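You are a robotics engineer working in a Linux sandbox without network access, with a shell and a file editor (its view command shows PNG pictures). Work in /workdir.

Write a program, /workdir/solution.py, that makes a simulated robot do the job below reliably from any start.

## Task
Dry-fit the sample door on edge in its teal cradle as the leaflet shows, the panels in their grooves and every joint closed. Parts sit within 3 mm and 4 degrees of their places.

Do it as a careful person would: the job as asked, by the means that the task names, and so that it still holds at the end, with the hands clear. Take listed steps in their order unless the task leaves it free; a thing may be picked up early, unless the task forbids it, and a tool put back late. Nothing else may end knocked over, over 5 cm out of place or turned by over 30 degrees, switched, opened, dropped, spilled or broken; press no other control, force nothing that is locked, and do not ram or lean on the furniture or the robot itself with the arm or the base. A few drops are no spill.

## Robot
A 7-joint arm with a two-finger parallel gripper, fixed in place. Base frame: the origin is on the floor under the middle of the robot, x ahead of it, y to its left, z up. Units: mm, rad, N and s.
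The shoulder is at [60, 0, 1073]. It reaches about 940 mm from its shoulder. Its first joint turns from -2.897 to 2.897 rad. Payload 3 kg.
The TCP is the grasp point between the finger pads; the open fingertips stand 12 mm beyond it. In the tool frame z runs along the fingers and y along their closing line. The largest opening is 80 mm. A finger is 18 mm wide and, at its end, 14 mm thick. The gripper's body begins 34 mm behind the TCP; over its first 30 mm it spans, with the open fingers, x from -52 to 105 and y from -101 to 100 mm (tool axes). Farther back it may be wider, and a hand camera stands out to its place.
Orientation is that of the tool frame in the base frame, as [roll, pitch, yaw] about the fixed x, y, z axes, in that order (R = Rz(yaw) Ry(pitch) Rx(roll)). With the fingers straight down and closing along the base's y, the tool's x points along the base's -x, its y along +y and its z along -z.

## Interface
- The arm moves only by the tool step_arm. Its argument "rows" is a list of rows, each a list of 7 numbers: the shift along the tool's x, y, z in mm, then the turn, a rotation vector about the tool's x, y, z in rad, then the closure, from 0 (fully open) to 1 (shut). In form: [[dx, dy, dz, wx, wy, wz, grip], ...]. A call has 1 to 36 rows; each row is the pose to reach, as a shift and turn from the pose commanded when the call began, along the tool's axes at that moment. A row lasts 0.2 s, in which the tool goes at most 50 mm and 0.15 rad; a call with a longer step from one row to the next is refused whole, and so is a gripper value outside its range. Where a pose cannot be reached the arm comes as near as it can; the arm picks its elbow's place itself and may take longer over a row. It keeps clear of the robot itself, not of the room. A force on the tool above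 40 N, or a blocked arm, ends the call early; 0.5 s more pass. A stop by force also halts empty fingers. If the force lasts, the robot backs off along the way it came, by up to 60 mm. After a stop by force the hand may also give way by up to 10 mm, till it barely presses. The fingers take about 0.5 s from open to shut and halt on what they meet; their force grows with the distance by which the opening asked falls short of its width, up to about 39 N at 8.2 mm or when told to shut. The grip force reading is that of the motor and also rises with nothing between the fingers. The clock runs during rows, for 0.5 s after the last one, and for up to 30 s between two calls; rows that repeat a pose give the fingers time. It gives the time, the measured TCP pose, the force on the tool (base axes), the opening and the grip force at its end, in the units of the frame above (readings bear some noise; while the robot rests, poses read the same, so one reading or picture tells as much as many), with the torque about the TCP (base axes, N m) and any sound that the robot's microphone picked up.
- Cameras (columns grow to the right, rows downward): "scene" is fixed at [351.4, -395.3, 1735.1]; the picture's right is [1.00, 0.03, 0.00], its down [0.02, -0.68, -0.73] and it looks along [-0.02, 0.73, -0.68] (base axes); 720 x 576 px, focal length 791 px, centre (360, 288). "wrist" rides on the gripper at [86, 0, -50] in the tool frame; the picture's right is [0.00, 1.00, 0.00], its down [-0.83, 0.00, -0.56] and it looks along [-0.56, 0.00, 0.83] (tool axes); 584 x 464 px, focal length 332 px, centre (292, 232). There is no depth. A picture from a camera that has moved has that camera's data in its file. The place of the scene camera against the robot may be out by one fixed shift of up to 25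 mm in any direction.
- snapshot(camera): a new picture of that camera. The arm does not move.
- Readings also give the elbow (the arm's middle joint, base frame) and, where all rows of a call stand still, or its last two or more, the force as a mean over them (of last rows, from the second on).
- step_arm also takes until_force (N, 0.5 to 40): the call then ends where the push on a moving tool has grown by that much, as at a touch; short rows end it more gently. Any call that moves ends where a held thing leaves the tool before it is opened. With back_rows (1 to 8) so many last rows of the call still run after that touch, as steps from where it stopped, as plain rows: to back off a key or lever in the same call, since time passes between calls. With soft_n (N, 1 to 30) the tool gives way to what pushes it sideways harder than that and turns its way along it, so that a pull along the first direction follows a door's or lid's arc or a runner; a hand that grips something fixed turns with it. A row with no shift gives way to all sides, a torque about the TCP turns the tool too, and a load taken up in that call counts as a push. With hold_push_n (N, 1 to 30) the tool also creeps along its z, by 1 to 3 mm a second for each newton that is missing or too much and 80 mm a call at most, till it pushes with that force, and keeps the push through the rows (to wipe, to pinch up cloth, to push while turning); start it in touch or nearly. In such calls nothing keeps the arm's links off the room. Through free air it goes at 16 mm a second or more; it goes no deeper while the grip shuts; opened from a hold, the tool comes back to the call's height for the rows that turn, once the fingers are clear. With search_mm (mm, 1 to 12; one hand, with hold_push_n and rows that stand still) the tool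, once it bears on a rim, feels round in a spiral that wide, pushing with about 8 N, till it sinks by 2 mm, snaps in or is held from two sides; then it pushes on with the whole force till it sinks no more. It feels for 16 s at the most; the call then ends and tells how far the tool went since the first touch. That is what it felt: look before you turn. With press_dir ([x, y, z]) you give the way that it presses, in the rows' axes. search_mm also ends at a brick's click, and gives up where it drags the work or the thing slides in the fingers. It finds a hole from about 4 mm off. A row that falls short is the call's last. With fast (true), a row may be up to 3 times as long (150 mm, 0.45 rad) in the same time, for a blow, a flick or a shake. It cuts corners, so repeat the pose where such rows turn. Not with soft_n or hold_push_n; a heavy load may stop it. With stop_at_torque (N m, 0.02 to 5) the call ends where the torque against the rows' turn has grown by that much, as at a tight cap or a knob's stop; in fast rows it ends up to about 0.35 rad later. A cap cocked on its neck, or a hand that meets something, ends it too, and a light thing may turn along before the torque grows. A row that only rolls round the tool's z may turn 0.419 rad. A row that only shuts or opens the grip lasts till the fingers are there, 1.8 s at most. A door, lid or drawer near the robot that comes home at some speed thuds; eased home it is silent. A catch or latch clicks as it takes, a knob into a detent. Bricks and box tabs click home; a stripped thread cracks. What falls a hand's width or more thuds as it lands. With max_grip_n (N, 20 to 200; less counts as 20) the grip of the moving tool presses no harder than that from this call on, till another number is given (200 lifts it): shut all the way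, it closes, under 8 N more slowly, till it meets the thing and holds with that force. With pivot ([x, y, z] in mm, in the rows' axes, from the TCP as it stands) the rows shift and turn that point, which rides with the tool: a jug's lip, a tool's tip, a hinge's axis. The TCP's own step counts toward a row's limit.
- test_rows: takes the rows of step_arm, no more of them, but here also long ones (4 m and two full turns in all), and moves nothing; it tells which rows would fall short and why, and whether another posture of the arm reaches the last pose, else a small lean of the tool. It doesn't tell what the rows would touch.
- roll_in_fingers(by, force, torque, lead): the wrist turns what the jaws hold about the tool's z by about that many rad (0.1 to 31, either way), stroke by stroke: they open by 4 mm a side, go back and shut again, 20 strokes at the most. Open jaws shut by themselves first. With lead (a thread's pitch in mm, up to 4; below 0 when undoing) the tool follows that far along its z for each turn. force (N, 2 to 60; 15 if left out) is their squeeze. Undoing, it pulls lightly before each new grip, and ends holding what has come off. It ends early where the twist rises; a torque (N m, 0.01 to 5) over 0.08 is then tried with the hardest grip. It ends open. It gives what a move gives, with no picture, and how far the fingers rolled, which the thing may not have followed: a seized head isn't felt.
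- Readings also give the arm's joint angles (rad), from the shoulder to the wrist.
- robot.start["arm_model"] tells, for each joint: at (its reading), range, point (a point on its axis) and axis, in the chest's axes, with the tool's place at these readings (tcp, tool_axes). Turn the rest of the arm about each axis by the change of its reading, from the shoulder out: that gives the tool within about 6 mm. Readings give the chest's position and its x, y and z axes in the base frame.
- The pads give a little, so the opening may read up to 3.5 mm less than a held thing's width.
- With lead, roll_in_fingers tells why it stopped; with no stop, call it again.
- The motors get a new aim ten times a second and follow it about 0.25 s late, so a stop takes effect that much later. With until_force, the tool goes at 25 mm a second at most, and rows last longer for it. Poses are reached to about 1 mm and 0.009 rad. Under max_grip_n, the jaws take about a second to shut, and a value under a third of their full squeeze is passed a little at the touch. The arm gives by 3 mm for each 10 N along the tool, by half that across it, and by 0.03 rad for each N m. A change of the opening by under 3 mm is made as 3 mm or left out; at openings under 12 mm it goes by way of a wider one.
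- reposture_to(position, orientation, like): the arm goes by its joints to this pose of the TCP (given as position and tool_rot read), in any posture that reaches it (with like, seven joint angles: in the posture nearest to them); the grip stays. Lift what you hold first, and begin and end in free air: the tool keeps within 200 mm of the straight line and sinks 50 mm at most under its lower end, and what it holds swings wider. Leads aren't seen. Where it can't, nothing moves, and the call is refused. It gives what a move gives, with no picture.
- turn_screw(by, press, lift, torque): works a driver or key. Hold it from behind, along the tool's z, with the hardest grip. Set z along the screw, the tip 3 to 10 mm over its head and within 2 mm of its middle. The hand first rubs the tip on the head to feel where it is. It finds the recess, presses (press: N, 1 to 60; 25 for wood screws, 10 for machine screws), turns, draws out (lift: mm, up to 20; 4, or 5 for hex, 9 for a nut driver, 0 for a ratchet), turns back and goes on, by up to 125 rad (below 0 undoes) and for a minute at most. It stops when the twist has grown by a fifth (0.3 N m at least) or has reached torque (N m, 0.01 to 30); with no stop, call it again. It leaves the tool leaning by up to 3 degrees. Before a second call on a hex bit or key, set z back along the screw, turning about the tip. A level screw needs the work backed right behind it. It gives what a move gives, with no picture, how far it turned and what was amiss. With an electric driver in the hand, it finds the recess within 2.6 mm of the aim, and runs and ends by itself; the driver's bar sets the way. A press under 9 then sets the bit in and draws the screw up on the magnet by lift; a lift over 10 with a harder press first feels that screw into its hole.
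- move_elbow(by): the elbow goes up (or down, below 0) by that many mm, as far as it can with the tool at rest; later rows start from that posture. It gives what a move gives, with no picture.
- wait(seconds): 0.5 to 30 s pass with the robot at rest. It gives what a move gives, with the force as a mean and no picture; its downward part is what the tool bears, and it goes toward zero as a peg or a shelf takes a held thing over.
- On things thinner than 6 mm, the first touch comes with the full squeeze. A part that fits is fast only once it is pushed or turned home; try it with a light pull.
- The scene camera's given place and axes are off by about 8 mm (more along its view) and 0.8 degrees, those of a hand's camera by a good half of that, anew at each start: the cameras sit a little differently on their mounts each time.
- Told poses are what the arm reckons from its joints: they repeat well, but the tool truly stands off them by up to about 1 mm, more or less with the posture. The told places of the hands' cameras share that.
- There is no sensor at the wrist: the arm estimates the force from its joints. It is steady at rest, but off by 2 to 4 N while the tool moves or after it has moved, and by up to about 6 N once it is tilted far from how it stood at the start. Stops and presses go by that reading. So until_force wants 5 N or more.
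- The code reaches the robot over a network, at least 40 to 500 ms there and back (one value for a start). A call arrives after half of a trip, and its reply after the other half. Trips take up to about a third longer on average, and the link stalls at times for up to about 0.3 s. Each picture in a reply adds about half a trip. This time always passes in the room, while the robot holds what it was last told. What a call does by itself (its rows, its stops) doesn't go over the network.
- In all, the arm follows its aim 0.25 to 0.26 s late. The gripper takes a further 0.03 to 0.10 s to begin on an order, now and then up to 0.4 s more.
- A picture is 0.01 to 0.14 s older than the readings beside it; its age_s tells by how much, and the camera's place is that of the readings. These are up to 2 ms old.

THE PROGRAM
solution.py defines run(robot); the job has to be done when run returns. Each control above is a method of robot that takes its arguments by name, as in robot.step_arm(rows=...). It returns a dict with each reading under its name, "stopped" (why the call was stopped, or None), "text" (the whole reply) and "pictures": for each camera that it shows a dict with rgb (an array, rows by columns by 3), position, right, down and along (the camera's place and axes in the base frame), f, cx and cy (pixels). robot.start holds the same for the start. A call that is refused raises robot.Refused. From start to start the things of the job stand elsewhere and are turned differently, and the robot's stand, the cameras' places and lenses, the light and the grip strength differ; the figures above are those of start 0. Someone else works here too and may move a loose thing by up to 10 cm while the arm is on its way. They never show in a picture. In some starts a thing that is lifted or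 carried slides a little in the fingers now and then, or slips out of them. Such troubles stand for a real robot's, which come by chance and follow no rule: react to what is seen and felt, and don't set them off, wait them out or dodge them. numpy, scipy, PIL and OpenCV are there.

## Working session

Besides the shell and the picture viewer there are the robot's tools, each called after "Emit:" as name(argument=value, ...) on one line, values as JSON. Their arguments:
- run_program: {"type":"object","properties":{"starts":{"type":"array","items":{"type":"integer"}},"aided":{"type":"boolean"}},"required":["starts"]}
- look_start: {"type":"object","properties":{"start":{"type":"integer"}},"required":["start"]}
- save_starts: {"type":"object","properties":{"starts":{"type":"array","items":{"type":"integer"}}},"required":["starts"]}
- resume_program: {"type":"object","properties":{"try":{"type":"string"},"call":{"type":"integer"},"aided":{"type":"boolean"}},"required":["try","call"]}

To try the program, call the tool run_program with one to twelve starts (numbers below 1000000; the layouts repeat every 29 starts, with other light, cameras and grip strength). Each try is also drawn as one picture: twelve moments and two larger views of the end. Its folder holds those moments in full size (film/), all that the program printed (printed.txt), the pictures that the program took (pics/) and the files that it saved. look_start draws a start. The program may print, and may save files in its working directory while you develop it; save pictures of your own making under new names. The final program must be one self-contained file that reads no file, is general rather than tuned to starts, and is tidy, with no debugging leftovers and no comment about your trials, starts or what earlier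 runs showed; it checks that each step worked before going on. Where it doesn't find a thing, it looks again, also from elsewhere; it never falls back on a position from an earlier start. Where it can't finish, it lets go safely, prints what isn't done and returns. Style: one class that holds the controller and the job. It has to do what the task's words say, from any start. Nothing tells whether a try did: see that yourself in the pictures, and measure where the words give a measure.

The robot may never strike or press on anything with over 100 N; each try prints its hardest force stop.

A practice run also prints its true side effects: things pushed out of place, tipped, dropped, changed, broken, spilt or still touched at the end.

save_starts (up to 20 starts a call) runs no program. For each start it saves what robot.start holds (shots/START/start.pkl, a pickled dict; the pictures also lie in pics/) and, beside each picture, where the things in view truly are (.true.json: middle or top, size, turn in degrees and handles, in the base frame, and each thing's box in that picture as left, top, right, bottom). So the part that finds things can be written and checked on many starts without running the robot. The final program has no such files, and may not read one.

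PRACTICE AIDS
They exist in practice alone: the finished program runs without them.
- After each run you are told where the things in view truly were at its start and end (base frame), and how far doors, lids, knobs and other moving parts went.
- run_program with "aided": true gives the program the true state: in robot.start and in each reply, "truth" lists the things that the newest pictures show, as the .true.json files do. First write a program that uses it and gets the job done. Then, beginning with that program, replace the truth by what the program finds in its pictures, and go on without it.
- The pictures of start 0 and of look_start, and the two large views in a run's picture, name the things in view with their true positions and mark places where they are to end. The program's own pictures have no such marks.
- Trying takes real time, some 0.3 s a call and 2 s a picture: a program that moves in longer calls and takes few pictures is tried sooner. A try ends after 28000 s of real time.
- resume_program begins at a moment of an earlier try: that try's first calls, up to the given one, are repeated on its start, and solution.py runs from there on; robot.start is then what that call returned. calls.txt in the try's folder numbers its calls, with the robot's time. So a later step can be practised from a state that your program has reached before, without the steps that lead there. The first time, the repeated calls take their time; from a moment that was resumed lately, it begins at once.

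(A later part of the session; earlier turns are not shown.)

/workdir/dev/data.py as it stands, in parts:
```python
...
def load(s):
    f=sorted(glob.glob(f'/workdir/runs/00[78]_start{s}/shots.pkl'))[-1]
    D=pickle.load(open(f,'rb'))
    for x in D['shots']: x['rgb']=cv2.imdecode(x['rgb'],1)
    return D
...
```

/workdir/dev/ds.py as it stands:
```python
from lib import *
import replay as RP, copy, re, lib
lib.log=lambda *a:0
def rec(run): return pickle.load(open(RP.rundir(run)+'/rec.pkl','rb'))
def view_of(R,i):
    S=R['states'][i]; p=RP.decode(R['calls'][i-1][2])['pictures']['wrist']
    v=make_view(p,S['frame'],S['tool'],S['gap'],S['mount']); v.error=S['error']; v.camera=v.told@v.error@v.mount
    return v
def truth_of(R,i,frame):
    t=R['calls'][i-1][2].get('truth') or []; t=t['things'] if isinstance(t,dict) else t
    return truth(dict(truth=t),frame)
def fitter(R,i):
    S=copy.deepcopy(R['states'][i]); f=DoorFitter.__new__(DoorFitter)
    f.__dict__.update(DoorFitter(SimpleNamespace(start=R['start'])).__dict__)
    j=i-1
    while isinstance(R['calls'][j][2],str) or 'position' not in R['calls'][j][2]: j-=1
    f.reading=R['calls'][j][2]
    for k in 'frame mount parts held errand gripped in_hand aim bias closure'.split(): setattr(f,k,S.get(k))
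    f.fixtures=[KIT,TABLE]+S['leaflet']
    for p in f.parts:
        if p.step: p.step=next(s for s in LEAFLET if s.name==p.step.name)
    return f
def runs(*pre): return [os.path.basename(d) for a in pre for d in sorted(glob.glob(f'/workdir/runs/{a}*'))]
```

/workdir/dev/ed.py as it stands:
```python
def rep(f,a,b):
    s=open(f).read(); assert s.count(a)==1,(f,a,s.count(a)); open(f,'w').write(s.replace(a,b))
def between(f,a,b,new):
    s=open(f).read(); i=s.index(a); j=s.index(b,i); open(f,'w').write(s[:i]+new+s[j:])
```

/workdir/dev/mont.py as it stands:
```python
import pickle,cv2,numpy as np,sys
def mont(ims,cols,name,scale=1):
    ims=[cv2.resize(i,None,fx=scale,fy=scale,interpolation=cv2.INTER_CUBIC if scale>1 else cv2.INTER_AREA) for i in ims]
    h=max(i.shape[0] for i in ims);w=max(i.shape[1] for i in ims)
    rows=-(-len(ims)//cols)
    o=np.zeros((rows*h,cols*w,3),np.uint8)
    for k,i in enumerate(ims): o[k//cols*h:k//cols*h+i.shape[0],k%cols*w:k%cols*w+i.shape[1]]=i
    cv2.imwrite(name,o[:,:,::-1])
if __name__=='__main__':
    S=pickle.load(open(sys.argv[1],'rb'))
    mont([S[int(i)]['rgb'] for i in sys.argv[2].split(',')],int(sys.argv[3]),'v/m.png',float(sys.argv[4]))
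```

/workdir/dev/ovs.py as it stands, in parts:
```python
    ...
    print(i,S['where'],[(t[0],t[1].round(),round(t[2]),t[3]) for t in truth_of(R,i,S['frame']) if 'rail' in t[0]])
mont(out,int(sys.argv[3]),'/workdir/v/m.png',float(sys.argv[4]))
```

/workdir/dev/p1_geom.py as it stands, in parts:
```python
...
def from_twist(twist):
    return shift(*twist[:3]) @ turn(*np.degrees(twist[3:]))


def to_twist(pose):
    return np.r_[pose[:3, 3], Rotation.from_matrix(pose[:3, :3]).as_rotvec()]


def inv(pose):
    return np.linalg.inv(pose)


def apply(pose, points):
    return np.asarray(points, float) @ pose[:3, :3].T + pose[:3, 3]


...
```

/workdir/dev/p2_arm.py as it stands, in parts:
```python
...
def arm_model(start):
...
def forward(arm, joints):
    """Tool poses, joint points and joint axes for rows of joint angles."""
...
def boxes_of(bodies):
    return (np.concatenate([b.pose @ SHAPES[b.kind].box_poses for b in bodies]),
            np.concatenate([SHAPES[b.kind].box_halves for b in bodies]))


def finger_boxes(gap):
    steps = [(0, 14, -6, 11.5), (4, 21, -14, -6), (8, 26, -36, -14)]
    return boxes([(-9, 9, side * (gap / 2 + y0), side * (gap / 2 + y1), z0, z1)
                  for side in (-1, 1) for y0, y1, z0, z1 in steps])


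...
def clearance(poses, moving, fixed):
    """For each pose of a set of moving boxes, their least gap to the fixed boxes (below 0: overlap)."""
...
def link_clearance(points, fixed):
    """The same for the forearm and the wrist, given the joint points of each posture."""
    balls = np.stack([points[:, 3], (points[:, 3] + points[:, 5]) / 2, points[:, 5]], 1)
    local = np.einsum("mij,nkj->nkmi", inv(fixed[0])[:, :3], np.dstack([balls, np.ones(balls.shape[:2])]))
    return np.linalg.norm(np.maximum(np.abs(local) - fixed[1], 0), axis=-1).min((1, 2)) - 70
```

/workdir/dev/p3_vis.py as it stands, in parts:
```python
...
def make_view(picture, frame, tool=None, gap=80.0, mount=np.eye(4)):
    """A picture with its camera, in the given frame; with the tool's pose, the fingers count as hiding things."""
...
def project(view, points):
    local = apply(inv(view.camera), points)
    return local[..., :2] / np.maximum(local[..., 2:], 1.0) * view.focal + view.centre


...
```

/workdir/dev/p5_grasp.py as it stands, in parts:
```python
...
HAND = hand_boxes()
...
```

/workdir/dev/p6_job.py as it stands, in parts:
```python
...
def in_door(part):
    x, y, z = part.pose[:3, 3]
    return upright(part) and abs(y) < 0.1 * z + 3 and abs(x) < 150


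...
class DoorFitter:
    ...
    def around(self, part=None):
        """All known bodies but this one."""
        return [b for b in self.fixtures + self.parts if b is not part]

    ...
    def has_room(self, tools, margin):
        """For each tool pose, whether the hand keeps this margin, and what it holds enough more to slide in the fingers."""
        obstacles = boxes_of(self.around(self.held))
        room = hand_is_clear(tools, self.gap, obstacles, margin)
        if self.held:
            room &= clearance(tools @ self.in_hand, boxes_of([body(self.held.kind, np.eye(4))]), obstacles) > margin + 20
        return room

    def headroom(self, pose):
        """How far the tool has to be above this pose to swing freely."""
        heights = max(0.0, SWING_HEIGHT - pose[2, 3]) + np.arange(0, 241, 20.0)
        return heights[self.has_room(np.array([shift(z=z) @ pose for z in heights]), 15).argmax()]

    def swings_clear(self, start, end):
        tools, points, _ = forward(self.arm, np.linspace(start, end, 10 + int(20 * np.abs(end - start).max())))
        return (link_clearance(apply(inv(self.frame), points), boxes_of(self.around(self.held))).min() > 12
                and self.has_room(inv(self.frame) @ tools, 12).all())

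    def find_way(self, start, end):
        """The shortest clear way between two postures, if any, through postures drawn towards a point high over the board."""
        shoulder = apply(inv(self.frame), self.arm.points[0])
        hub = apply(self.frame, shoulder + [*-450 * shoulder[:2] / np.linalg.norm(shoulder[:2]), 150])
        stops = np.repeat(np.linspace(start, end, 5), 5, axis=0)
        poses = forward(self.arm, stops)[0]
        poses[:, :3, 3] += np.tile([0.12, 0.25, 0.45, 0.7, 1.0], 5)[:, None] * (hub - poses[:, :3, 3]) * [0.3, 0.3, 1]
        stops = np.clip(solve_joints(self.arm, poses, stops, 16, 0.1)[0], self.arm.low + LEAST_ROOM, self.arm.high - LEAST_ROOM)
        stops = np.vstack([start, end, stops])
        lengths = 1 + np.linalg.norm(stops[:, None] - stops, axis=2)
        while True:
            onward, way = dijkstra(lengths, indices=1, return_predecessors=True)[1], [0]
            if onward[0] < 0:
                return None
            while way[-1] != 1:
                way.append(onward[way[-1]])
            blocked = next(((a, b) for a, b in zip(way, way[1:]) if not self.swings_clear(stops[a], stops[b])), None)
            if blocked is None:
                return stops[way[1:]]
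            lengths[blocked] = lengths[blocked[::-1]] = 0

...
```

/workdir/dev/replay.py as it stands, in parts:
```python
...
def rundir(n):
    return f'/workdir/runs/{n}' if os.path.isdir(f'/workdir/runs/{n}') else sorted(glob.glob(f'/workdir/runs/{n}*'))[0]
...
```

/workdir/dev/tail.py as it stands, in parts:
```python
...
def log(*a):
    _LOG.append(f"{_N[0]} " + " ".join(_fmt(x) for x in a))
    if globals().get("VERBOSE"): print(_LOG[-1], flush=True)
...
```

```bash
cd /workdir/dev; cat > mkrep.py <<'E'
# mkrep.py RUN from to : a solution.py that repeats these recorded calls, with a scene picture after each
import sys,pickle
import replay as RP
R=pickle.load(open(RP.rundir(sys.argv[1])+'/rec.pkl','rb'))['calls']
C=[(n,k) for n,k,r in R[int(sys.argv[2])-1:int(sys.argv[3])] if n!='snapshot']
open('../solution.py','w').write(f'''CALLS={C!r}
def run(robot):
    robot.snapshot(camera="scene")
    for n,k in CALLS:
        r=getattr(robot,n)(**k); print(n,r["position"],r["force"],r["stopped"],r.get("sound"),[l for l in r["text"].splitlines() if "sound" in l or "hear" in l])
        robot.snapshot(camera="scene"); robot.snapshot(camera="wrist")
''')
E
python mkrep.py 019_start110 77 81; sed -n 74,84p ../runs/019_start110/calls.txt | cut -c1-150; python - <<'E'
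from ds import *
R=rec('019_start110')
for i in range(76,83): print(i,R['calls'][i-1][2]['text'][:600].replace('\n',' | '))
E
```

```text
74 111.3 s snapshot
75 112.2 s step_arm
76 115.6 s step_arm
77 116.8 s step_arm
78 118.4 s step_arm
79 119.5 s step_arm
80 122.3 s reposture_to
81 125.0 s reposture_to
82 125.1 s snapshot
83 127.1 s step_arm
84 128.3 s reposture_to
76 time_s: 115.6 | position: [264.3, 515.3, 881.6] | tool_rot: [-3.136, 0.785, -2.358] | force: [-0.9, -1.5, 1.7] | torque: [0.16, -0.09, 0.05] | finger_gap: 44.9 | grip_force: 33.7 | joint angles: [-0.141, 0.946, 1.34, 2.423, -2.218, 1.011, 1.881] | elbow: [335.9, 42.0, 1243.0] | joints allow a turn about the tool's z of: [0.524, -5.934] | chest position: [-0.0, 0.2, 1073.1] | chest axes: [[1.0, 0.0, 0.0], [0.0, 1.0, 0.0], [0.0, 0.0, 1.0]] | stopped in row 14: the force on the tool changed by as much as was asked; the commanded pose now lies on the row's line, as far along as the tool got
77 time_s: 116.8 | position: [264.2, 515.3, 881.6] | tool_rot: [-3.136, 0.785, -2.358] | force: [-1.0, -1.0, 0.2] | mean force: [-0.95, -1.0, 0.29] | torque: [0.16, -0.07, 0.06] | finger_gap: 58.9 | grip_force: 0.0 | joint angles: [-0.141, 0.946, 1.342, 2.423, -2.217, 1.011, 1.88] | elbow: [335.9, 42.0, 1243.0] | joints allow a turn about the tool's z of: [0.524, -5.934] | chest position: [-0.0, 0.2, 1073.1] | chest axes: [[1.0, 0.0, 0.0], [0.0, 1.0, 0.0], [0.0, 0.0, 1.0]]
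78 time_s: 118.4 | position: [264.5, 515.2, 926.8] | tool_rot: [-3.135, 0.785, -2.358] | force: [1.3, -1.6, -2.7] | torque: [0.28, -0.12, 0.12] | finger_gap: 58.9 | grip_force: 0.1 | joint angles: [-0.225, 0.892, 1.464, 2.44, -2.098, 0.99, 1.812] | elbow: [323.1, 23.9, 1265.0] | joints allow a turn about the tool's z of: [0.524, -5.76] | chest position: [-0.0, 0.2, 1073.1] | chest axes: [[1.0, 0.0, 0.0], [0.0, 1.0, 0.0], [0.0, 0.0, 1.0]]
79 time_s: 119.5 | position: [264.6, 515.3, 926.7] | tool_rot: [-3.135, 0.785, -2.358] | force: [1.1, -1.6, -2.8] | mean force: [1.13, -1.58, -2.73] | torque: [0.29, -0.13, 0.11] | finger_gap: 80.0 | grip_force: 0.1 | joint angles: [-0.225, 0.892, 1.464, 2.438, -2.098, 0.99, 1.813] | elbow: [323.1, 23.9, 1265.0] | joints allow a turn about the tool's z of: [0.524, -5.76] | chest position: [-0.0, 0.2, 1073.1] | chest axes: [[1.0, 0.0, 0.0], [0.0, 1.0, 0.0], [0.0, 0.0, 1.0]]
80 time_s: 122.3 | position: [336.4, 313.8, 869.9] | tool_rot: [-2.299, 0.288, -1.937] | force: [-0.7, -2.9, -1.8] | torque: [0.18, -0.01, 0.16] | finger_gap: 80.0 | grip_force: 0.0 | joint angles: [0.668, 0.068, 0.384, 2.684, -1.623, 0.813, 1.424] | elbow: [116.9, 85.2, 1382.9] | chest position: [-0.0, 0.2, 1073.1] | chest axes: [[1.0, 0.0, 0.0], [0.0, 1.0, 0.0], [0.0, 0.0, 1.0]] | heard: thud
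81 time_s: 125.0 | position: [256.0, 311.4, 991.7] | tool_rot: [3.136, 0.438, -2.358] | force: [-0.2, -1.2, 1.3] | torque: [0.01, -0.01, 0.01] | finger_gap: 80.0 | grip_force: 0.1 | joint angles: [1.71, -0.799, -0.845, 2.927, -1.187, 0.668, 1.059] | elbow: [147.1, -178.0, 1332.1] | chest position: [0.1, -0.1, 1073.1] | chest axes: [[1.0, 0.0, -0.0001], [0.0, 1.0, 0.0003], [0.0001, -0.0003, 1.0]]
82 taken
```

```bash
cd /workdir/dev; cat > t110.py <<'E'
from ds import *
R=rec('019_start110'); f=fitter(R,82)
print([(q.kind,q.pose[:3,3].round()) for q in f.parts])
q0=np.array(R['calls'][78][2]['joint angles']); k=R['calls'][79][1]; q1=np.array(k['like']); q1r=np.array(R['calls'][79][2]['joint angles'])
rail=[p for p in f.parts if in_door(p) and 'rail' in p.kind]
ob=boxes_of(rail)
for name,qq in (('like',q1),('real',q1r)):
    T=inv(f.frame)@forward(f.arm,np.linspace(q0,qq,31))[0]
    print(name,clearance(T,finger_boxes(80),ob).round(), clearance(T,HAND,ob).round(),sep='\n')
print(T[::3,:3,3].round())
A,B=T[0],T[-1]; tw=to_twist(inv(A)@B)
T2=np.array([A@from_twist(tw*s) for s in np.linspace(0,1,31)])
print('straight',clearance(T2,finger_boxes(80),ob).round(), clearance(T2,HAND,ob).round(),sep='\n')
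E
python t110.py
```

```text
[('panel', array([310., -60.,  65.])), ('panel', array([311.,  50.,  64.])), ('top stile', array([216.,  95.,  22.])), ('bottom stile', array([ 0.,  0., 33.])), ('end rail', array([-331.,  105.,    9.])), ('end rail', array([-138.,    0.,  110.])), ('mid rail', array([-425., -125.,   10.]))]
like
[ 17.  17.  16.  14.  22.  30.  38.  46.  52.  58.  64.  69.  73.  78.  83.  89.  95. 101. 106. 110. 113. 116. 121. 126. 130. 134. 137. 139. 141. 143. 144.]
[52. 47. 41. 38. 37. 34. 35. 37. 42. 47. 52. 57. 61. 65. 69. 73. 76. 78. 81. 86. 92. 97. 98. 98. 98. 98. 97. 97. 96. 95. 94.]
real
[ 17.  16.  15.  14.  20.  29.  36.  43.  50.  56.  61.  66.  70.  76.  81.  85.  91.  97. 102. 106. 110. 113. 119. 124. 129. 133. 136. 138. 141. 143. 144.]
[52. 47. 41. 37. 39. 35. 35. 37. 41. 46. 50. 55. 59. 63. 67. 70. 73. 76. 79. 84. 90. 95. 97. 97. 97. 97. 97. 96. 96. 95. 93.]
[[-137.   -8.  195.]
 [-132.  -34.  151.]
 [-118.  -56.  116.]
 [ -97.  -74.   91.]
 [ -72.  -87.   76.]
 [ -46.  -96.   70.]
 [ -20. -100.   72.]
 [   4. -102.   82.]
 [  25. -102.   97.]
 [  42. -101.  116.]
 [  56. -100.  138.]]
straight
[ 17.  13.  10.   7.   7.   6.   7.   7.   8.  12.  15.  18.  21.  24.  29.  38.  45.  49.  56.  62.  70.  78.  86.  94. 102. 109. 117. 124. 131. 138. 144.]
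[52. 53. 53. 53. 52. 51. 50. 48. 47. 44. 42. 40. 40. 43. 45. 48. 51. 54. 57. 60. 64. 67. 70. 74. 78. 81. 83. 85. 87. 90. 93.]
```

Emit:
resume_program(try="019_start110", call=76, aided=true)

```text
start 110: the program ran to its end; ended at 126 s after 16 calls; force stops 0; side effects: none; picture: runs/020_start110/film.png
truly, at the start (base frame, mm): door stile middle [320.0, 325.0, 754.0], turned -38.0 degrees; door stile middle [445.0, 502.0, 754.0], turned -45.0 degrees; end rail middle [208.0, 733.0, 741.0], turned 63.0 degrees; mid rail middle [-21.0, 636.0, 741.0], turned -133.0 degrees; end rail middle [85.0, 739.0, 741.0], turned -40.0 degrees; door panel middle [544.0, 163.0, 796.0], turned -45.0 degrees; door panel middle [622.0, 240.0, 796.0], turned -45.0 degrees
truly, at the end (base frame, mm): door stile middle [368.0, 424.0, 764.0], turned -45.0 degrees; door stile middle [589.0, 337.0, 754.0], turned -45.0 degrees; end rail middle [208.0, 733.0, 741.0], turned 64.0 degrees; end rail middle [270.0, 522.0, 842.0], turned 135.0 degrees; door panel middle [544.0, 163.0, 796.0], turned -45.0 degrees; door panel middle [622.0, 240.0, 796.0], turned -45.0 degrees; door cradle middle [368.0, 424.0, 777.0], turned -45.0 degrees; sample door kit board middle [368.0, 424.0, 743.0], turned -45.0 degrees
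step_arm [264.1, 515.4, 881.7] [-1.0, -0.9, 0.2] None None []
step_arm [264.4, 515.2, 926.5] [0.3, -1.1, 0.1] None None []
step_arm [264.3, 515.3, 926.3] [0.3, -1.1, 0.1] None None []
reposture_to [336.5, 313.8, 870.0] [1.2, -1.3, -0.8] None None []
reposture_to [256.3, 312.2, 991.9] [-1.6, -0.6, -0.9] None None []
```

```bash
cd /workdir/dev; cat > tsw.py <<'E'
from ds import *
rows=[]
for run in runs('019','017'):
    R=rec(run); arm=arm_model(R['start']); prev=R['start']
    for i,(n,k,r) in enumerate(R['calls']):
        if n=='reposture_to':
            q0=np.array(prev['joint angles']); ok=not isinstance(r,str)
            q1=np.array(r['joint angles'] if ok else k['like'])
            P=forward(arm,np.linspace(q0,q1,41))[0][:,:3,3]
            sink=min(P[0,2],P[-1,2])-P[:,2].min()
            d=P[-1]-P[0]; s=np.clip((P-P[0])@d/(d@d+1e-9),0,1); dev=np.linalg.norm(P-P[0]-s[:,None]*d,axis=1).max()
            rows.append((ok,sink,dev,np.abs(q1-q0).max(),(r['time_s']-tl) if ok else 0,np.abs(q1-np.array(k['like'])).max(),np.linalg.norm(np.diff(P,axis=0),axis=1).sum(),'thud' in (r['text'] if ok else '')))
            if not ok: print('refused',run,i+1,round(sink),round(dev),r[:150])
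            elif 'heard' in r['text']: print('heard',run,i+1,round(sink),round(dev),r['text'].split('heard')[1][:30],r['finger_gap'])
        if not isinstance(r,str):
            if 'joint angles' in r: prev=r
            if 'time_s' in r: tl=r['time_s']
A=np.array(rows,float); print(len(A))
B=A[A[:,0]>0]
print('sink pct',np.percentile(B[:,1],[50,90,95,99,100]),'dev',np.percentile(B[:,2],[50,90,99,100]))
print(B[np.argsort(-B[:,1])[:25]])
import matplotlib; matplotlib.use('Agg'); import matplotlib.pyplot as plt
plt.figure(figsize=(8,5)); plt.scatter(B[:,3],B[:,4],c=B[:,1]>45,s=6,cmap='coolwarm'); plt.ylim(0,8); plt.savefig('../v/m.png')
E
python tsw.py
```

```text
Traceback (most recent call last):
  File "/workdir/dev/tsw.py", line 12, in <module>
    rows.append((ok,sink,dev,np.abs(q1-q0).max(),(r['time_s']-tl) if ok else 0,np.abs(q1-np.array(k['like'])).max(),np.linalg.norm(np.diff(P,axis=0),axis=1).sum(),'thud' in (r['text'] if ok else '')))
                                                              ^^
NameError: name 'tl' is not defined
```

```bash
cd /workdir/dev; sed -i "s/prev=R\['start'\]/prev=R['start']; tl=0/" tsw.py; python tsw.py
```

```text
refused 019_start100 213 118 121 it found no way there; nothing moved
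refused 019_start101 162 0 80 it found no way there; nothing moved
heard 019_start104 45 0 5 : thud
stopped: the held thing 0.0
refused 019_start105 94 0 17 it found no way there; nothing moved
refused 019_start105 95 0 4 it found no way there; nothing moved
refused 019_start105 98 0 5 it found no way there; nothing moved
heard 019_start105 223 0 4 : thud
stopped: the held thing 0.0
refused 019_start108 7 55 71 it found no way there; nothing moved
heard 019_start110 80 69 102 : thud 80.0
refused 019_start110 250 11 23 it found no way there; nothing moved
refused 017_start10 67 0 17 it found no way there; nothing moved
refused 017_start10 69 0 5 it found no way there; nothing moved
refused 017_start10 71 0 1 it found no way there; nothing moved
refused 017_start10 73 0 0 it found no way there; nothing moved
refused 017_start16 68 0 25 it found no way there; nothing moved
refused 017_start22 67 0 9 it found no way there; nothing moved
refused 017_start23 5 0 104 it found no way there; nothing moved
refused 017_start23 7 0 11 it found no way there; nothing moved
refused 017_start23 8 0 4 it found no way there; nothing moved
refused 017_start23 10 0 1 it found no way there; nothing moved
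refused 017_start23 12 0 4 it found no way there; nothing moved
refused 017_start23 13 0 1 it found no way there; nothing moved
refused 017_start23 15 0 3 it found no way there; nothing moved
refused 017_start23 69 10 30 it found no way there; nothing moved
refused 017_start23 71 0 9 it found no way there; nothing moved
refused 017_start23 73 0 3 it found no way there; nothing moved
refused 017_start23 74 0 1 it found no way there; nothing moved
refused 017_start23 76 0 2 it found no way there; nothing moved
refused 017_start23 86 0 22 it found no way there; nothing moved
refused 017_start23 88 0 7 it found no way there; nothing moved
refused 017_start23 89 0 2 it found no way there; nothing moved
refused 017_start23 91 0 1 it found no way there; nothing moved
refused 017_start23 93 0 3 it found no way there; nothing moved
refused 017_start23 95 0 1 it found no way there; nothing moved
refused 017_start23 97 0 45 it found no way there; nothing moved
refused 017_start23 98 0 11 it found no way there; nothing moved
refused 017_start23 101 0 15 it found no way there; nothing moved
refused 017_start23 103 0 4 it found no way there; nothing moved
refused 017_start23 105 0 2 it found no way there; nothing moved
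refused 017_start23 138 0 38 it found no way there; nothing moved
refused 017_start23 139 0 10 it found no way there; nothing moved
refused 017_start23 141 0 4 it found no way there; nothing moved
refused 017_start23 142 0 1 it found no way there; nothing moved
refused 017_start23 144 0 2 it found no way there; nothing moved
refused 017_start23 146 0 14 it found no way there; nothing moved
refused 017_start23 147 0 4 it found no way there; nothing moved
refused 017_start23 148 0 1 it found no way there; nothing moved
refused 017_start23 162 0 129 it found no way there; nothing moved
refused 017_start23 164 0 13 it found no way there; nothing moved
refused 017_start23 166 0 5 it found no way there; nothing moved
refused 017_start23 167 0 1 it found no way there; nothing moved
refused 017_start23 169 0 1 it found no way there; nothing moved
refused 017_start25 67 0 20 it found no way there; nothing moved
refused 017_start25 135 0 31 it found no way there; nothing moved
refused 017_start25 138 0 56 it found no way there; nothing moved
refused 017_start25 139 0 11 it found no way there; nothing moved
refused 017_start4 68 36 77 it found no way there; nothing moved
refused 017_start4 70 20 31 it found no way there; nothing moved
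refused 017_start4 72 0 7 it found no way there; nothing moved
refused 017_start4 74 0 2 it found no way there; nothing moved
refused 017_start4 111 0 38 it found no way there; nothing moved
refused 017_start4 113 0 12 it found no way there; nothing moved
refused 017_start4 115 0 4 it found no way there; nothing moved
refused 017_start4 117 0 2 it found no way there; nothing moved
refused 017_start4 129 0 42 it found no way there; nothing moved
refused 017_start5 69 2 45 it found no way there; nothing moved
refused 017_start5 71 3 13 it found no way there; nothing moved
refused 017_start8 139 0 133 it found no way there; nothing moved
refused 017_start8 141 0 40 it found no way there; nothing moved
1830
sink pct [  0.    11.91  50.65  99.66 156.17] dev [ 20.13  73.98 168.15 191.11]
[[  1.   156.17 157.23   3.75   6.7    0.   340.94   0.  ]
 [  1.   135.04 137.53   3.73   6.3    0.04 295.07   0.  ]
 [  1.   129.43 132.07   3.77   7.1    0.03 283.33   0.  ]
 [  1.   127.54 129.91   3.78   7.1    0.02 278.77   0.  ]
 [  1.   126.69 129.53   3.77   6.3    0.02 278.97   0.  ]
 [  1.   125.33 127.86   4.82   8.1    0.01 375.1    0.  ]
 [  1.   124.67 127.46   3.78   6.4    0.04 274.89   0.  ]
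 [  1.   123.36 125.35   3.78   7.1    0.02 270.14   0.  ]
 [  1.   123.27 125.95   3.78   7.1    0.03 271.25   0.  ]
 [  1.   121.91 123.97   3.79   7.1    0.02 267.2    0.  ]
 [  1.   121.46 140.95   1.44   3.9    0.03 397.79   0.  ]
 [  1.   121.32 123.24   3.8    8.1    0.01 265.86   0.  ]
 [  1.   121.1  123.99   3.79   6.3    0.02 268.09   0.  ]
 [  1.   120.44 129.44   1.13   3.4    0.01 368.51   0.  ]
 [  1.   117.28 119.51   3.82   6.2    0.01 260.38   0.  ]
 [  1.   115.87 118.28   3.75   6.     0.01 258.95   0.  ]
 [  1.   104.22 123.26   4.82   7.7    0.01 350.12   0.  ]
 [  1.   101.8  122.24   4.69   7.5    0.11 348.33   0.  ]
 [  1.    98.39 117.22   4.84   7.7    0.06 340.01   0.  ]
 [  1.    97.84 101.03   3.81   6.7    0.03 223.96   0.  ]
 [  1.    93.24 113.08   4.78   7.5    0.08 331.84   0.  ]
 [  1.    89.86  92.23   3.87   7.3    0.01 208.51   0.  ]
 [  1.    87.45 110.86   4.64   7.9    0.03 327.23   0.  ]
 [  1.    86.55 107.76   4.74   7.4    0.05 322.15   0.  ]
 [  1.    86.53 108.14   4.67   7.4    0.14 322.57   0.  ]]Traceback (most recent call last):
  File "/workdir/dev/tsw.py", line 22, in <module>
    import matplotlib; matplotlib.use('Agg'); import matplotlib.pyplot as plt
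    ^^^^^^^^^^^^^^^^^
ModuleNotFoundError: No module named 'matplotlib'
```

```bash
cd /workdir/dev; sed -i '/matplotlib/d;/plt\./d;/if not ok: print/s/print.*/pass/' tsw.py; cat >> tsw.py <<'E'
for lo in np.arange(0,5,.4):
    m=(B[:,3]>lo)&(B[:,3]<=lo+.4)
    out=[]
    for a,b in((-1,30),(30,45),(45,55),(55,70),(70,999)):
        k=m&(B[:,1]>a)&(B[:,1]<=b); d=B[k,4]-B[k,3]/0.75
        out.append(f"{k.sum():4d} "+(str(np.percentile(d,[10,50,90]).round(1)) if k.any() else '').ljust(18))
    print(round(lo,1),*out)
E
python tsw.py | tail -14
```

```text
 [  1.    86.53 108.14   4.67   7.4    0.14 322.57   0.  ]]
0.0  258 [0.9 1.  1.6]         0                       0                       0                       0                   
0.4  315 [0.9 1.3 2. ]         0                       0                       0                       0                   
0.8  356 [0.8 1.2 2.2]        10 [1.2 1.3 1.4]         3 [1.2 1.3 1.3]         2 [1.4 1.6 1.7]         2 [1.6 1.7 1.9]     
1.2  289 [0.8 1.2 2.2]         5 [1.3 1.4 2.2]         5 [1.4 2.1 2.6]         6 [1.5 2.  2.8]         2 [1.8 1.9 2. ]     
1.6  164 [0.9 1.2 3. ]         2 [0.8 0.9 1. ]         0                       0                       0                   
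2.0   87 [0.9 1.3 2.8]         0                       0                       0                       0                   
2.4  101 [0.9 1.2 9.7]         0                       0                       0                       0                   
2.8   36 [0.8 1.3 2. ]         0                       0                       0                       0                   
3.2    3 [1.2 2.9 8.2]         0                       0                       0                       0                   
3.6    3 [1.2 2.5 8.2]         1 [1.2 1.2 1.2]        13 [1.1 1.2 1.6]        10 [1.1 1.2 1.8]        31 [1.1 1.6 2.1]     
4.0    5 [1.  1.1 1.5]         2 [1.1 1.4 1.8]         0                       0                       0                   
4.4   24 [1.1 1.2 1.9]         0                       0                       1 [1.5 1.5 1.5]         5 [1.1 1.2 1.5]     
4.8    0                       1 [1.3 1.3 1.3]         4 [1.2 1.3 1.4]         8 [1.2 1.3 1.6]         9 [1.2 1.3 1.4]     
```

```bash
cd /workdir/dev; python - <<'E'
from ds import *
R=rec('019_start110'); C=R['calls']
arm=arm_model(R['start'])
def K(q):
    p=forward(arm,np.array([q]))[0][0]
    return dict(position=p[:3,3].tolist(),like=list(map(float,q)),orientation=Rotation.from_matrix(p[:3,:3]).as_euler('xyz').tolist())
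q0=np.array(C[78][2]['joint angles']); q1=np.array(C[79][1]['like']); qs=np.array(R['start']['joint angles'])
print(forward(arm,np.linspace(qs,q0,9))[0][:,:3,3].round())
calls=[K((qs+q0)/2),K(q0)]+[K(q1),K(q0)]*3
open('../solution.py','w').write(f'''CALLS={calls!r}
def run(robot):
    for k in CALLS:
        r=robot.reposture_to(**k); print(r["time_s"],r["position"],r["joint angles"],r["stopped"])
''')
pickle.dump((q0,q1),open('cache/sw.pkl','wb'))
E
```

```text
[[ -50.  380. 1000.]
 [   7.  382.  950.]
 [  55.  381.  910.]
 [  93.  383.  878.]
 [ 122.  394.  854.]
 [ 146.  415.  841.]
 [ 172.  447.  846.]
 [ 209.  484.  873.]
 [ 265.  515.  927.]]
```

Emit:
run_program(starts=[110], aided=true)

```text
start 110: the program ran to its end; ended at 21 s after 8 calls; force stops 0; side effects: none; picture: runs/021_start110/film.png
truly, at the start (base frame, mm): door stile middle [320.0, 325.0, 754.0], turned -38.0 degrees; door stile middle [445.0, 502.0, 754.0], turned -45.0 degrees; end rail middle [208.0, 733.0, 741.0], turned 63.0 degrees; mid rail middle [-21.0, 636.0, 741.0], turned -133.0 degrees; end rail middle [85.0, 739.0, 741.0], turned -40.0 degrees; door panel middle [544.0, 163.0, 796.0], turned -45.0 degrees; door panel middle [622.0, 240.0, 796.0], turned -45.0 degrees
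truly, at the end (base frame, mm): door stile middle [306.0, 340.0, 754.0], turned -37.0 degrees; door stile middle [445.0, 502.0, 754.0], turned -45.0 degrees; end rail middle [208.0, 733.0, 741.0], turned 63.0 degrees; mid rail middle [-21.0, 636.0, 741.0], turned -133.0 degrees; door panel middle [544.0, 163.0, 796.0], turned -45.0 degrees; door panel middle [622.0, 240.0, 796.0], turned -45.0 degrees; door cradle middle [368.0, 424.0, 777.0], turned -45.0 degrees; sample door kit board middle [368.0, 424.0, 743.0], turned -45.0 degrees; sample door leaflet middle [577.0, 607.0, 853.0], turned -48.0 degrees
2.4 [121.9, 393.9, 853.8] [0.539, 0.237, 1.009, 2.539, -0.902, 0.941, 1.719] None
4.7 [265.2, 515.8, 926.7] [-0.216, 0.864, 1.456, 2.433, -2.084, 0.97, 1.824] None
7.3 [336.3, 314.5, 870.4] [0.712, 0.065, 0.342, 2.683, -1.613, 0.806, 1.414] None
10.1 [265.7, 515.7, 927.2] [-0.22, 0.866, 1.457, 2.433, -2.087, 0.97, 1.822] None
12.8 [336.4, 314.3, 870.1] [0.696, 0.066, 0.356, 2.684, -1.621, 0.808, 1.422] None
15.3 [265.7, 515.5, 927.3] [-0.22, 0.867, 1.457, 2.433, -2.086, 0.97, 1.824] None
18.0 [336.3, 314.0, 870.1] [0.695, 0.066, 0.361, 2.683, -1.614, 0.812, 1.414] None
20.6 [266.3, 515.5, 927.2] [-0.223, 0.867, 1.457, 2.433, -2.084, 0.965, 1.817] None
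```

```bash
cd /workdir/dev; ls ../runs/021_start110/film ../runs/021_start110; python - <<'E'
from ds import *
from mont import mont
R=rec('019_start110'); arm=arm_model(R['start']); q0,q1=pickle.load(open('cache/sw.pkl','rb'))
v=make_view(R['start']['pictures']['scene'],np.eye(4))
P=forward(arm,np.linspace(q0,q1,41))[0][:,:3,3]
out=[]
for f in sorted(glob.glob('../runs/021_start110/film/*'))[:12]:
    im=cv2.imread(f)[...,::-1].copy(); s=im.shape[1]/720
    for u in project(v,P)*s: cv2.circle(im,tuple(u.round().astype(int)),1,(255,0,0),-1)
    for u in project(v,np.linspace(P[0],P[-1],20))*s: cv2.circle(im,tuple(u.round().astype(int)),1,(0,0,255),-1)
    c=project(v,P).mean(0)*s; x,y=int(c[0]-150*s),int(c[1]-170*s); im=im[max(y,0):y+int(260*s),max(x,0):x+int(300*s)]
    im=cv2.putText(np.ascontiguousarray(im),os.path.basename(f)[:10],(3,12),0,.45,(255,255,0)); out.append(im)
print(im.shape)
mont(out,4,'/workdir/v/m.png',1.2)
E
```

```text
../runs/021_start110:
calls.txt
film
film.png
pics
printed.txt
solution.py

../runs/021_start110/film:
00_0s.png
01_0s.png
02_7s.png
03_7s.png
04_7s.png
05_13s.png
06_13s.png
07_18s.png
08_18s.png
09_18s.png
10_21s.png
11_21s.png
(231, 266, 3)
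```

View /workdir/v/m.png

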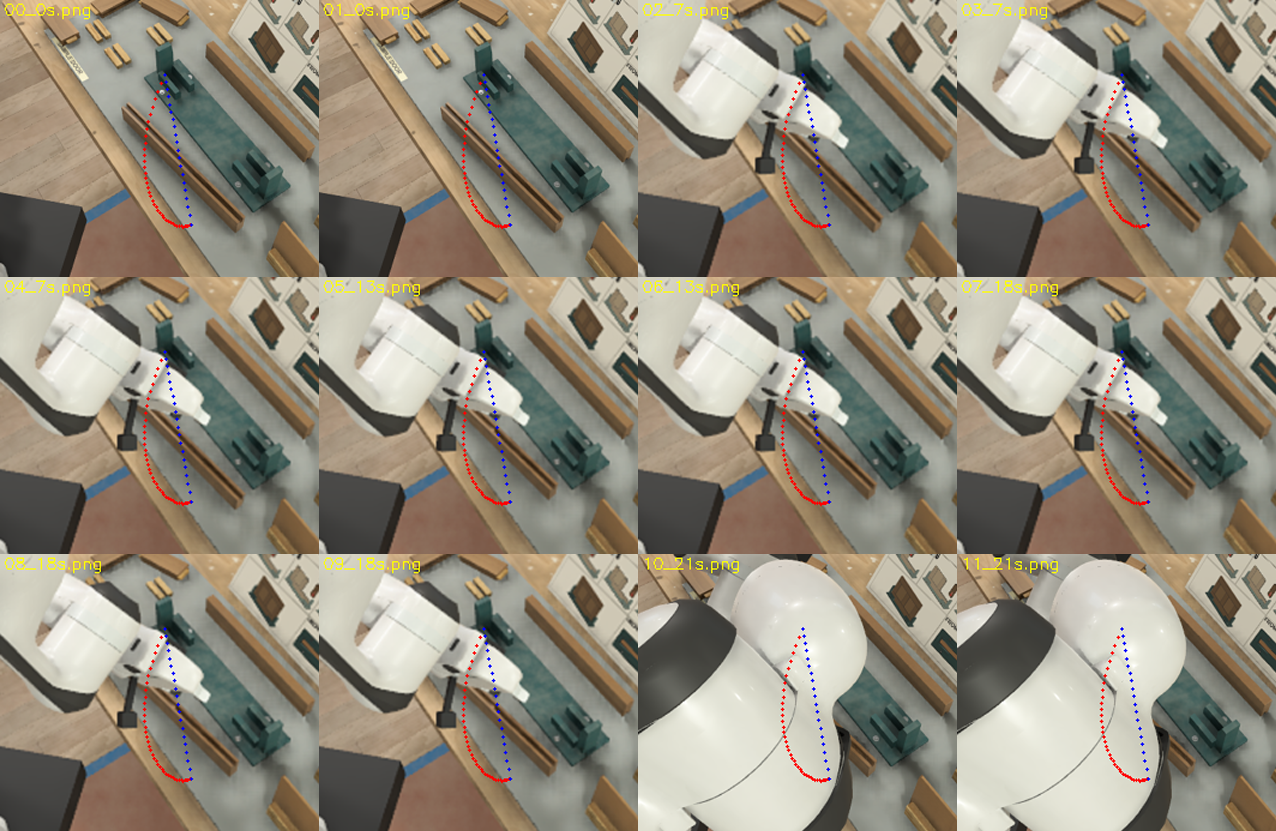

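```bash
cd /workdir/dev; cat > tsw2.py <<'E'
from ds import *
for run in runs('00','01'):
    try: R=rec(run)
    except Exception: continue
    arm=arm_model(R['start']); prev=R['start']
    for i,(n,k,r) in enumerate(R['calls']):
        if n=='reposture_to' and not isinstance(r,str) and r['stopped'] and k.get('like'):
            q0=np.array(prev['joint angles']); q1=np.array(k['like']); q=np.array(r['joint angles'])
            Q=np.linspace(q0,q1,201); P=forward(arm,Q)[0][:,:3,3]; p=forward(arm,q[None])[0][0][:3,3]
            j=np.linalg.norm(P-p,axis=1).argmin()
            sink=min(P[0,2],P[-1,2])-P[:,2].min()
            print(run,i+1,'share',j/200,'off mm',np.linalg.norm(P[j]-p).round(1),'sink',round(sink),'dq',(q1-q0).round(1),'res',(q-Q[j]).round(2),r['stopped'][:30])
        if not isinstance(r,str) and 'joint angles' in r: prev=r
E
python tsw2.py
```

```text
016_start13 70 share 0.835 off mm 1.7 sink 18 dq [ 1.3 -0.9 -1.5  0.1 -0.7  0.5  0. ] res [-0.11  0.02  0.09 -0.03  0.15  0.07 -0.11] the held thing left the tool; 
016_start18 203 share 0.655 off mm 1.2 sink 0 dq [ 0.6 -0.3  0.1  0.  -0.1  0.3  0.7] res [-0.02  0.    0.02  0.    0.   -0.   -0.01] the held thing left the tool; 
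016_start26 189 share 0.595 off mm 4.8 sink 0 dq [-1.1  0.2  0.7 -0.1  0.4  0.   1.7] res [-0.12 -0.01  0.24 -0.03  1.13  0.37 -0.99] the held thing left the tool; 
016_start26 318 share 0.425 off mm 0.9 sink 0 dq [-0.1  0.2  0.  -0.1 -0.  -0.   0.6] res [ 0.05 -0.01 -0.05  0.    0.01 -0.01 -0.02] the held thing left the tool; 
016_start9 916 share 1.0 off mm 2.1 sink 0 dq [ 0.  -0.2  0.   0.1  0.   0.1  0. ] res [-0.01 -0.    0.01  0.01 -0.01 -0.02  0.  ] the held thing left the tool; 
017_start2 306 share 0.83 off mm 2.4 sink 0 dq [ 0.5 -0.3 -0.3  0.1  0.1  0.2  0.2] res [-0.01 -0.    0.01  0.    0.   -0.02 -0.  ] the held thing left the tool; 
017_start20 112 share 0.785 off mm 0.6 sink 5 dq [ 0.9  0.1 -0.9 -0.3  1.6 -0.2  1. ] res [-0.27 -0.02  0.27  0.03  0.38 -0.02 -0.4 ] the held thing left the tool; 
018_start2 308 share 0.875 off mm 0.9 sink 0 dq [ 0.1 -0.3 -0.   0.1 -0.   0.2  0.1] res [-0.03 -0.    0.03  0.01 -0.01 -0.01  0.  ] the held thing left the tool; 
019_start104 45 share 0.76 off mm 2.6 sink 0 dq [-0.4 -0.1  0.2 -0.1 -0.2  0.3 -0.2] res [ 0.01 -0.   -0.01  0.    0.01 -0.01 -0.  ] the held thing left the tool; 
019_start105 223 share 0.735 off mm 3.6 sink 0 dq [-0.2 -0.4  0.1  0.4 -0.1 -0.1 -0.4] res [ 0.   -0.    0.   -0.   -0.01 -0.01  0.01] the held thing left the tool; 
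```

```bash
cd /workdir/dev; python - <<'E'
from ed import *
rep('p6_job.py','''for z in heights]), 15).argmax()]''','''for z in heights]), 25).argmax()]''')
between('p6_job.py','    def swings_clear','    def find_way','''    def swings_clear(self, start, end):
        """Whether the joints can turn evenly from one posture to the other; the arm won't if the tool sinks far."""
        tools, points, _ = forward(self.arm, np.linspace(start, end, 10 + int(25 * np.abs(end - start).max())))
        return (tools[:, 2, 3].min() > tools[[0, -1], 2, 3].min() - 30 and self.has_room(inv(self.frame) @ tools, 20).all()
                and link_clearance(apply(inv(self.frame), points), boxes_of(self.around(self.held))).min() > 12)

''')
E
(python kinsim.py $(seq 0 2 28) > ../v/k0.txt &  python kinsim.py $(seq 1 2 28) > ../v/k1.txt; wait); cat ../v/k0.txt ../v/k1.txt | sort -n | cut -c1-200
```

```text
0 9 41 bot0.0 top0.0 end0.8 pan0.0 mid0.0 mid0.0 end2.7 pan0.0 top0.0 
1 11 42 bot0.0 top0.0 end3.3 pan0.0 mid0.8 mid0.0 end2.3 end0.8 pan0.0 top0.0 
2 12 51 bot0.0 top0.0 end0.5 pan0.0 mid2.3 mid0.8 mid0.0 end1.8 pan0.0 top0.0 
3 21 48 bot0.0 top0.0 end3.8 end0.0 pan0.0 mid2.2 mid0.0 end1.5 end2.3 pan0.0 top0.8 
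4 14 44 bot0.8 top0.0 end0.8 pan0.0 mid0.0 mid0.0 end4.8 pan0.0 top0.0 
5 22 57 bot0.0 top0.0 end1.8 pan0.0 mid3.3 mid0.8 mid0.0 end2.3 end0.8 pan0.0 top0.0 
6 37 48 bot0.0 top0.0 drag:end[18. 18.  0.]30 end4.0 end0.0 pan0.0 mid0.8 mid0.0 end1.3 pan0.0 top0.0 
7 40 46 bot0.8 top0.0 drag:end[90.  0.  0.]30 SHORT SHORT end1.5 end0.8 pan0.0 mid3.3 mid0.0 end0.8 pan0.0 top0.0 
8 20 55 bot0.0 top2.1 end0.5 end2.3 pan0.0 mid0.8 mid0.0 end1.5 end2.3 pan0.0 top0.8 
9 24 44 bot0.0 top0.0 end0.5 end0.8 pan0.0 mid0.0 mid0.0 end0.8 pan0.0 top0.0 
10 11 49 bot0.0 top0.0 end3.5 end0.0 pan0.0 mid1.5 mid0.8 mid0.0 end4.7 pan0.0 top0.0 
11 10 47 bot0.4 top0.0 end0.8 pan0.0 mid1.3 mid0.0 end2.8 pan0.0 top0.0 
12 17 50 bot0.0 top0.0 mid1.5 end3.0 end0.0 pan0.0 mid0.8 mid0.0 end3.7 pan0.0 top0.0 
13 24 54 bot0.0 top0.0 end0.8 pan0.0 mid3.8 mid0.0 end3.7 end1.3 pan0.0 top0.0 
14 11 44 bot0.0 top0.0 end0.8 pan0.0 mid0.8 mid0.0 end4.8 end0.0 pan0.0 top0.8 
15 23 50 bot0.0 top0.0 drag:mid[25.  0.  0.]0 end3.2 pan0.0 mid1.3 mid0.8 mid0.0 end0.8 pan0.0 top0.0 
16 19 52 bot0.0 top2.1 end2.3 pan0.0 mid3.2 mid0.8 mid0.0 end2.3 pan0.0 top0.0 
17 10 48 bot0.0 top0.4 end3.0 end0.0 pan0.0 mid0.0 mid0.0 end7.7 end0.0 pan0.0 top0.0 
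18 16 58 bot0.0 top0.4 end0.8 pan0.0 mid1.3 mid0.0 end2.3 end0.8 pan0.0 top0.0 
19 23 46 bot0.0 top0.0 end0.0 pan0.0 mid0.8 mid0.0 end5.3 end0.8 pan0.0 top0.0 
20 21 45 bot3.5 top0.8 end9.3 end3.8 end0.0 pan0.0 mid4.7 mid0.0 end0.8 pan0.0 top0.0 
21 11 45 bot0.0 top0.0 end2.8 pan0.0 mid0.8 mid0.0 end0.8 pan0.0 top0.0 
22 9 45 bot0.0 top0.0 end2.8 pan0.0 mid0.8 mid0.0 end0.8 pan0.0 top0.0 
23 10 52 bot0.0 top0.0 end3.8 end0.0 pan0.0 mid1.0 mid0.0 end1.8 pan0.0 top0.8 
24 43 54 bot0.0 top0.0 mid0.0 end3.3 pan0.0 mid0.8 mid0.0 end4.3 end0.8 pan0.0 top0.0 
25 16 59 bot0.0 top0.0 end6.2 end0.0 pan0.0 mid0.8 mid0.0 end2.5 end2.3 pan0.0 top0.8 
26 39 52 bot0.0 top1.2 end1.8 end4.3 end0.0 pan0.0 mid0.0 mid0.0 end2.3 pan0.0 top0.8 
27 13 53 bot0.0 top2.1 end2.8 pan0.0 mid0.8 mid0.0 end3.2 end1.3 pan0.0 top0.0 
28 11 52 bot0.0 top2.1 end0.5 pan0.0 mid0.8 mid0.0 end1.5 end1.3 pan0.0 top0.0 
```

```bash
cd /workdir/dev; for r in ../runs/018_start*; do echo == $(basename $r); grep -E "DROPPED|MISHAP|stock" $r/log.txt | grep -v "MISHAP dropped" | cut -c1-200 | sed -E 's/\]0\.[0-9]+/]/g' | awk '{ if ($2=="stock") {print $1, "stock", gsub(/(pan|top|bot|mid|end)\[/,"&")} else print }' | tr '\n' ';' | cut -c1-900; echo; done; python - <<'E'
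from ds import *
R=rec('018_start0'); i=sorted(R['states'])[-1]; print(R['calls'][i-1][2]['truth'][:2] if isinstance(R['calls'][i-1][2]['truth'],list) else R['calls'][i-1][2]['truth'])
E
```

```text
== 018_start0
11 stock 7;64 DROPPED end rail [-414.6 -188.9 89.9];92 stock 6;198 MISHAP no end rail is to be seen;206 DROPPED panel [207.4 -26 244.6];234 stock 6;237 MISHAP no panel is to be seen;247 DROPPED top stile [188.5 86 155.2];275 stock 6;

== 018_start1
10 stock 7;19 MISHAP the bottom stile slipped out of the fingers;44 stock 6;44 MISHAP no bottom stile is to be seen;85 MISHAP a part of the door is not where it was put;108 stock 7;111 MISHAP the mid rail is no longer where it was;134 stock 7;159 MISHAP the end rail is no longer where it was;182 stock 6;193 DROPPED panel [283.8 51.9 166.2];219 stock 5;238 MISHAP a part of the door is not where it was put;261 stock 3;261 MISHAP no panel is to be seen;261 MISHAP no mid rail is to be seen;271 DROPPED end rail [-148.6 -18.4 163.7];297 stock 3;319 MISHAP a part of the door is not where it was put;342 stock 2;342 MISHAP no end rail is to be seen;342 MISHAP no panel is to be seen;352 DROPPED top stile [197.8 92 136.3];378 stock 2;399 MISHAP a part of the door is not where it was put;422 stock 4;422 MISHAP no top stile is to be seen;

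== 018_start11
11 stock 7;63 DROPPED end rail [-77 -72.4 114.8];82 stock 7;202 DROPPED panel [276.8 -56.4 253.1];221 stock 7;224 MISHAP no panel is to be seen;234 DROPPED top stile [189.9 90.3 156.5];253 stock 7;

== 018_start14
11 stock 7;64 DROPPED end rail [-405.3 -79.1 143.9];81 stock 7;113 DROPPED panel [-21.7 22.6 266.5];131 stock 7;178 MISHAP the arm was stopped: stopped in row 9: the force on the tool changed by as much as was asked; the commanded pose now lies on the row's line, as far along as the tool got;195 stock 7;261 MISHAP no panel is to be seen;271 DROPPED top stile [163 88.5 161];299 stock 6;299 MISHAP no top stile is to be seen;

== 018_start19
20 stock 7;93 DROPPED panel [14.6 33 253];110 stock 7;139 DROPPED mid rail [-254.4 -62.2 283.9];156 stock 7;188 MISHAP the arm did not get where it was sent;205 stock 7;237 DROPPED end rail [-71.1 -31.1 242.8];254 stock 7;298 MISHAP no panel is to be seen;309 DROPPED top stile [164.8 81.3 183.9];326 stock 7;

== 018_start2
11 stock 7;64 DROPPED end rail [-322 -156.7 96.6];81 stock 7;134 DROPPED mid rail [-179.4 57.1 245.2];151 stock 7;250 DROPPED panel [247.3 -41 259.2];267 stock 7;269 MISHAP no panel is to be seen;280 DROPPED top stile [206.8 90.7 138.6];297 stock 7;308 MISHAP the top stile slipped out of the fingers;324 stock 7;331 MISHAP the arm was stopped: stopped in row 9: the force on the tool changed by as much as was asked; the commanded pose now lies on the row's line, as far along as the tool got;349 stock 7;356 MISHAP the arm was stopped: stopped in row 8: the force on the tool changed by as much as was asked; the commanded pose now lies on the row's line, as far along as the tool got;374 stock 7;381 MISHAP the arm was stopped: stopped in row 8: the force on the tool changed by as much as was asked;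 the commanded pose now lies on the row's line, as far along as the tool got;399 stock 7;

== 018_start21
11 stock 7;106 DROPPED mid rail [-393.5 -128.7 123.2];123 stock 7;202 DROPPED panel [274.6 -67.1 267.6];219 stock 7;221 MISHAP no panel is to be seen;228 MISHAP the arm was stopped: stopped in row 9: the force on the tool changed by as much as was asked; the commanded pose now lies on the row's line, as far along as the tool got;246 stock 7;253 MISHAP the arm was stopped: stopped in row 9: the force on the tool changed by as much as was asked; the commanded pose now lies on the row's line, as far along as the tool got;271 stock 7;282 DROPPED top stile [203.3 90.7 140.4];299 stock 7;

== 018_start22
11 stock 7;76 MISHAP a part of the door is not where it was put;89 stock 7;204 DROPPED end rail [-182.1 -69.5 290.8];220 stock 7;254 DROPPED panel [276.3 -45.9 205.7];270 stock 7;272 MISHAP no panel is to be seen;283 DROPPED top stile [137.2 71.4 209.2];299 stock 7;299 MISHAP the top stile can't be gripped;

== 018_start28
11 stock 7;85 DROPPED panel [184.4 63 199.1];102 stock 7;219 MISHAP the panel is no longer where it was;243 stock 7;245 MISHAP no panel is to be seen;252 MISHAP the arm did not get where it was sent;271 stock 7;274 MISHAP the top stile is no longer where it was;288 stock 7;291 MISHAP the top stile is no longer where it was;305 stock 7;308 MISHAP the top stile is no longer where it was;322 stock 7;325 MISHAP the top stile is no longer where it was;339 stock 7;

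== 018_start4
10 stock 7;84 DROPPED panel [43.4 44.2 241.1];100 stock 7;179 DROPPED end rail [-242.4 -120.3 179.7];196 stock 7;222 MISHAP no panel is to be seen;233 DROPPED top stile [187.2 87.2 158.1];250 stock 7;

== 018_start8
11 stock 7;63 DROPPED end rail [-74 -15 136.7];80 stock 7;245 DROPPED panel [275.5 -63.6 252.8];263 stock 7;298 MISHAP something is in the way of the panel;323 stock 7;358 MISHAP something is in the way of the panel;383 stock 7;385 MISHAP no panel is to be seen;395 DROPPED top stile [184.4 88.2 151.1];412 stock 7;

== 018_start9
10 stock 7;62 DROPPED end rail [-19.9 22.4 143.5];90 stock 6;182 MISHAP no end rail is to be seen;189 MISHAP the panel slipped out of the fingers;216 stock 7;224 DROPPED panel [207.7 -24.7 241.8];241 stock 7;243 MISHAP no panel is to be seen;253 DROPPED top stile [187.4 88.5 156.3];270 stock 7;

[{'name': 'door stile', 'centre': [403.0, 530.0, 764.0], 'size': [320.0, 19.0, 45.0], 'yaw': -45.0, 'tilt': 0, 'foot_top_z': [742.0, 787.0]}, {'name': 'door stile', 'centre': [403.0, 530.0, 919.0], 'size': [320.0, 19.0, 45.0], 'yaw': -45.0, 'tilt': 180, 'foot_top_z': [897.0, 942.0]}]
```

```bash
cd /workdir/dev; sed -n '/^5[0-9] STEP/,/^89 stock/p' ../runs/018_start22/log.txt | cut -c1-220; cat > heard.py <<'E'
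from ds import *
for run in runs(*sys.argv[1:]):
    try: R=rec(run)
    except Exception: continue
    L=open(RP.rundir(run)+'/log.txt').read().splitlines()
    drops=[int(l.split()[0]) for l in L if 'DROPPED' in l or 'slipped' in l]
    for i,(n,k,r) in enumerate(R['calls']):
        if not isinstance(r,str) and 'heard' in r['text'] and not any(-2<=i+1-d<=2 for d in drops): print(run,i+1,n,r['text'].split('heard')[1][:20].replace('\n',' '),r.get('finger_gap'))
E
python heard.py 016 017 018 019; grep -l "not where it was put" ../runs/01[5-9]*/log.txt
```

```text
51 STEP left end rail
51 pick end rail 2.8 72 [-277.2 133.5 9.5] [0 6.5 -30 42.9 -42.9 82.4]
56 hover end rail 0.72 [0.38 0.39 -0.16 0.57 0.21 0.33] [-277.5 133.3 9.8]
60 gap 44.8 40.6 [-0.8 -0.6 -1.2]
66 hold end rail 0.85 [0.6 0.15 0.03 0.06 -0.05 -0.12] [-138 0.32 193.6]
68 hold end rail 0.88 [1.2 0.02 -0.17 -0 -0.64 0.02] [-137 -0.08 161.2]
70 lower [-0.23 0.13 0.36] [-0.8 -1.2 -0.6] True
76 inspect end rail 0.14 [-143 -0.19 110] 0.02 False
76 inspect bottom stile 0.84 [-0.07 -0.06 32.5] 0.06 True
76 MISHAP a part of the door is not where it was put
79 inspect bottom stile 0.86 [-0.05 -0.06 32.5] 0.04 True
89 stock [bot[-0 -0 32]0.78 pan[311 -60 64]0.77 pan[311 51 64]0.78 top[216 95 21]0.85 mid[-374 80 9]0.84 end[85 -115 10]0.73 end[-277 -138 10]0.76]
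017_start23 151 step_arm : thud, thud stops s 59.0
018_start1 154 step_arm : thud, thud 58.8
018_start22 74 reposture_to : thud 80.0
019_start110 80 reposture_to : thud 80.0
../runs/018_start1/log.txt
../runs/018_start22/log.txt
../runs/019_start110/log.txt
```

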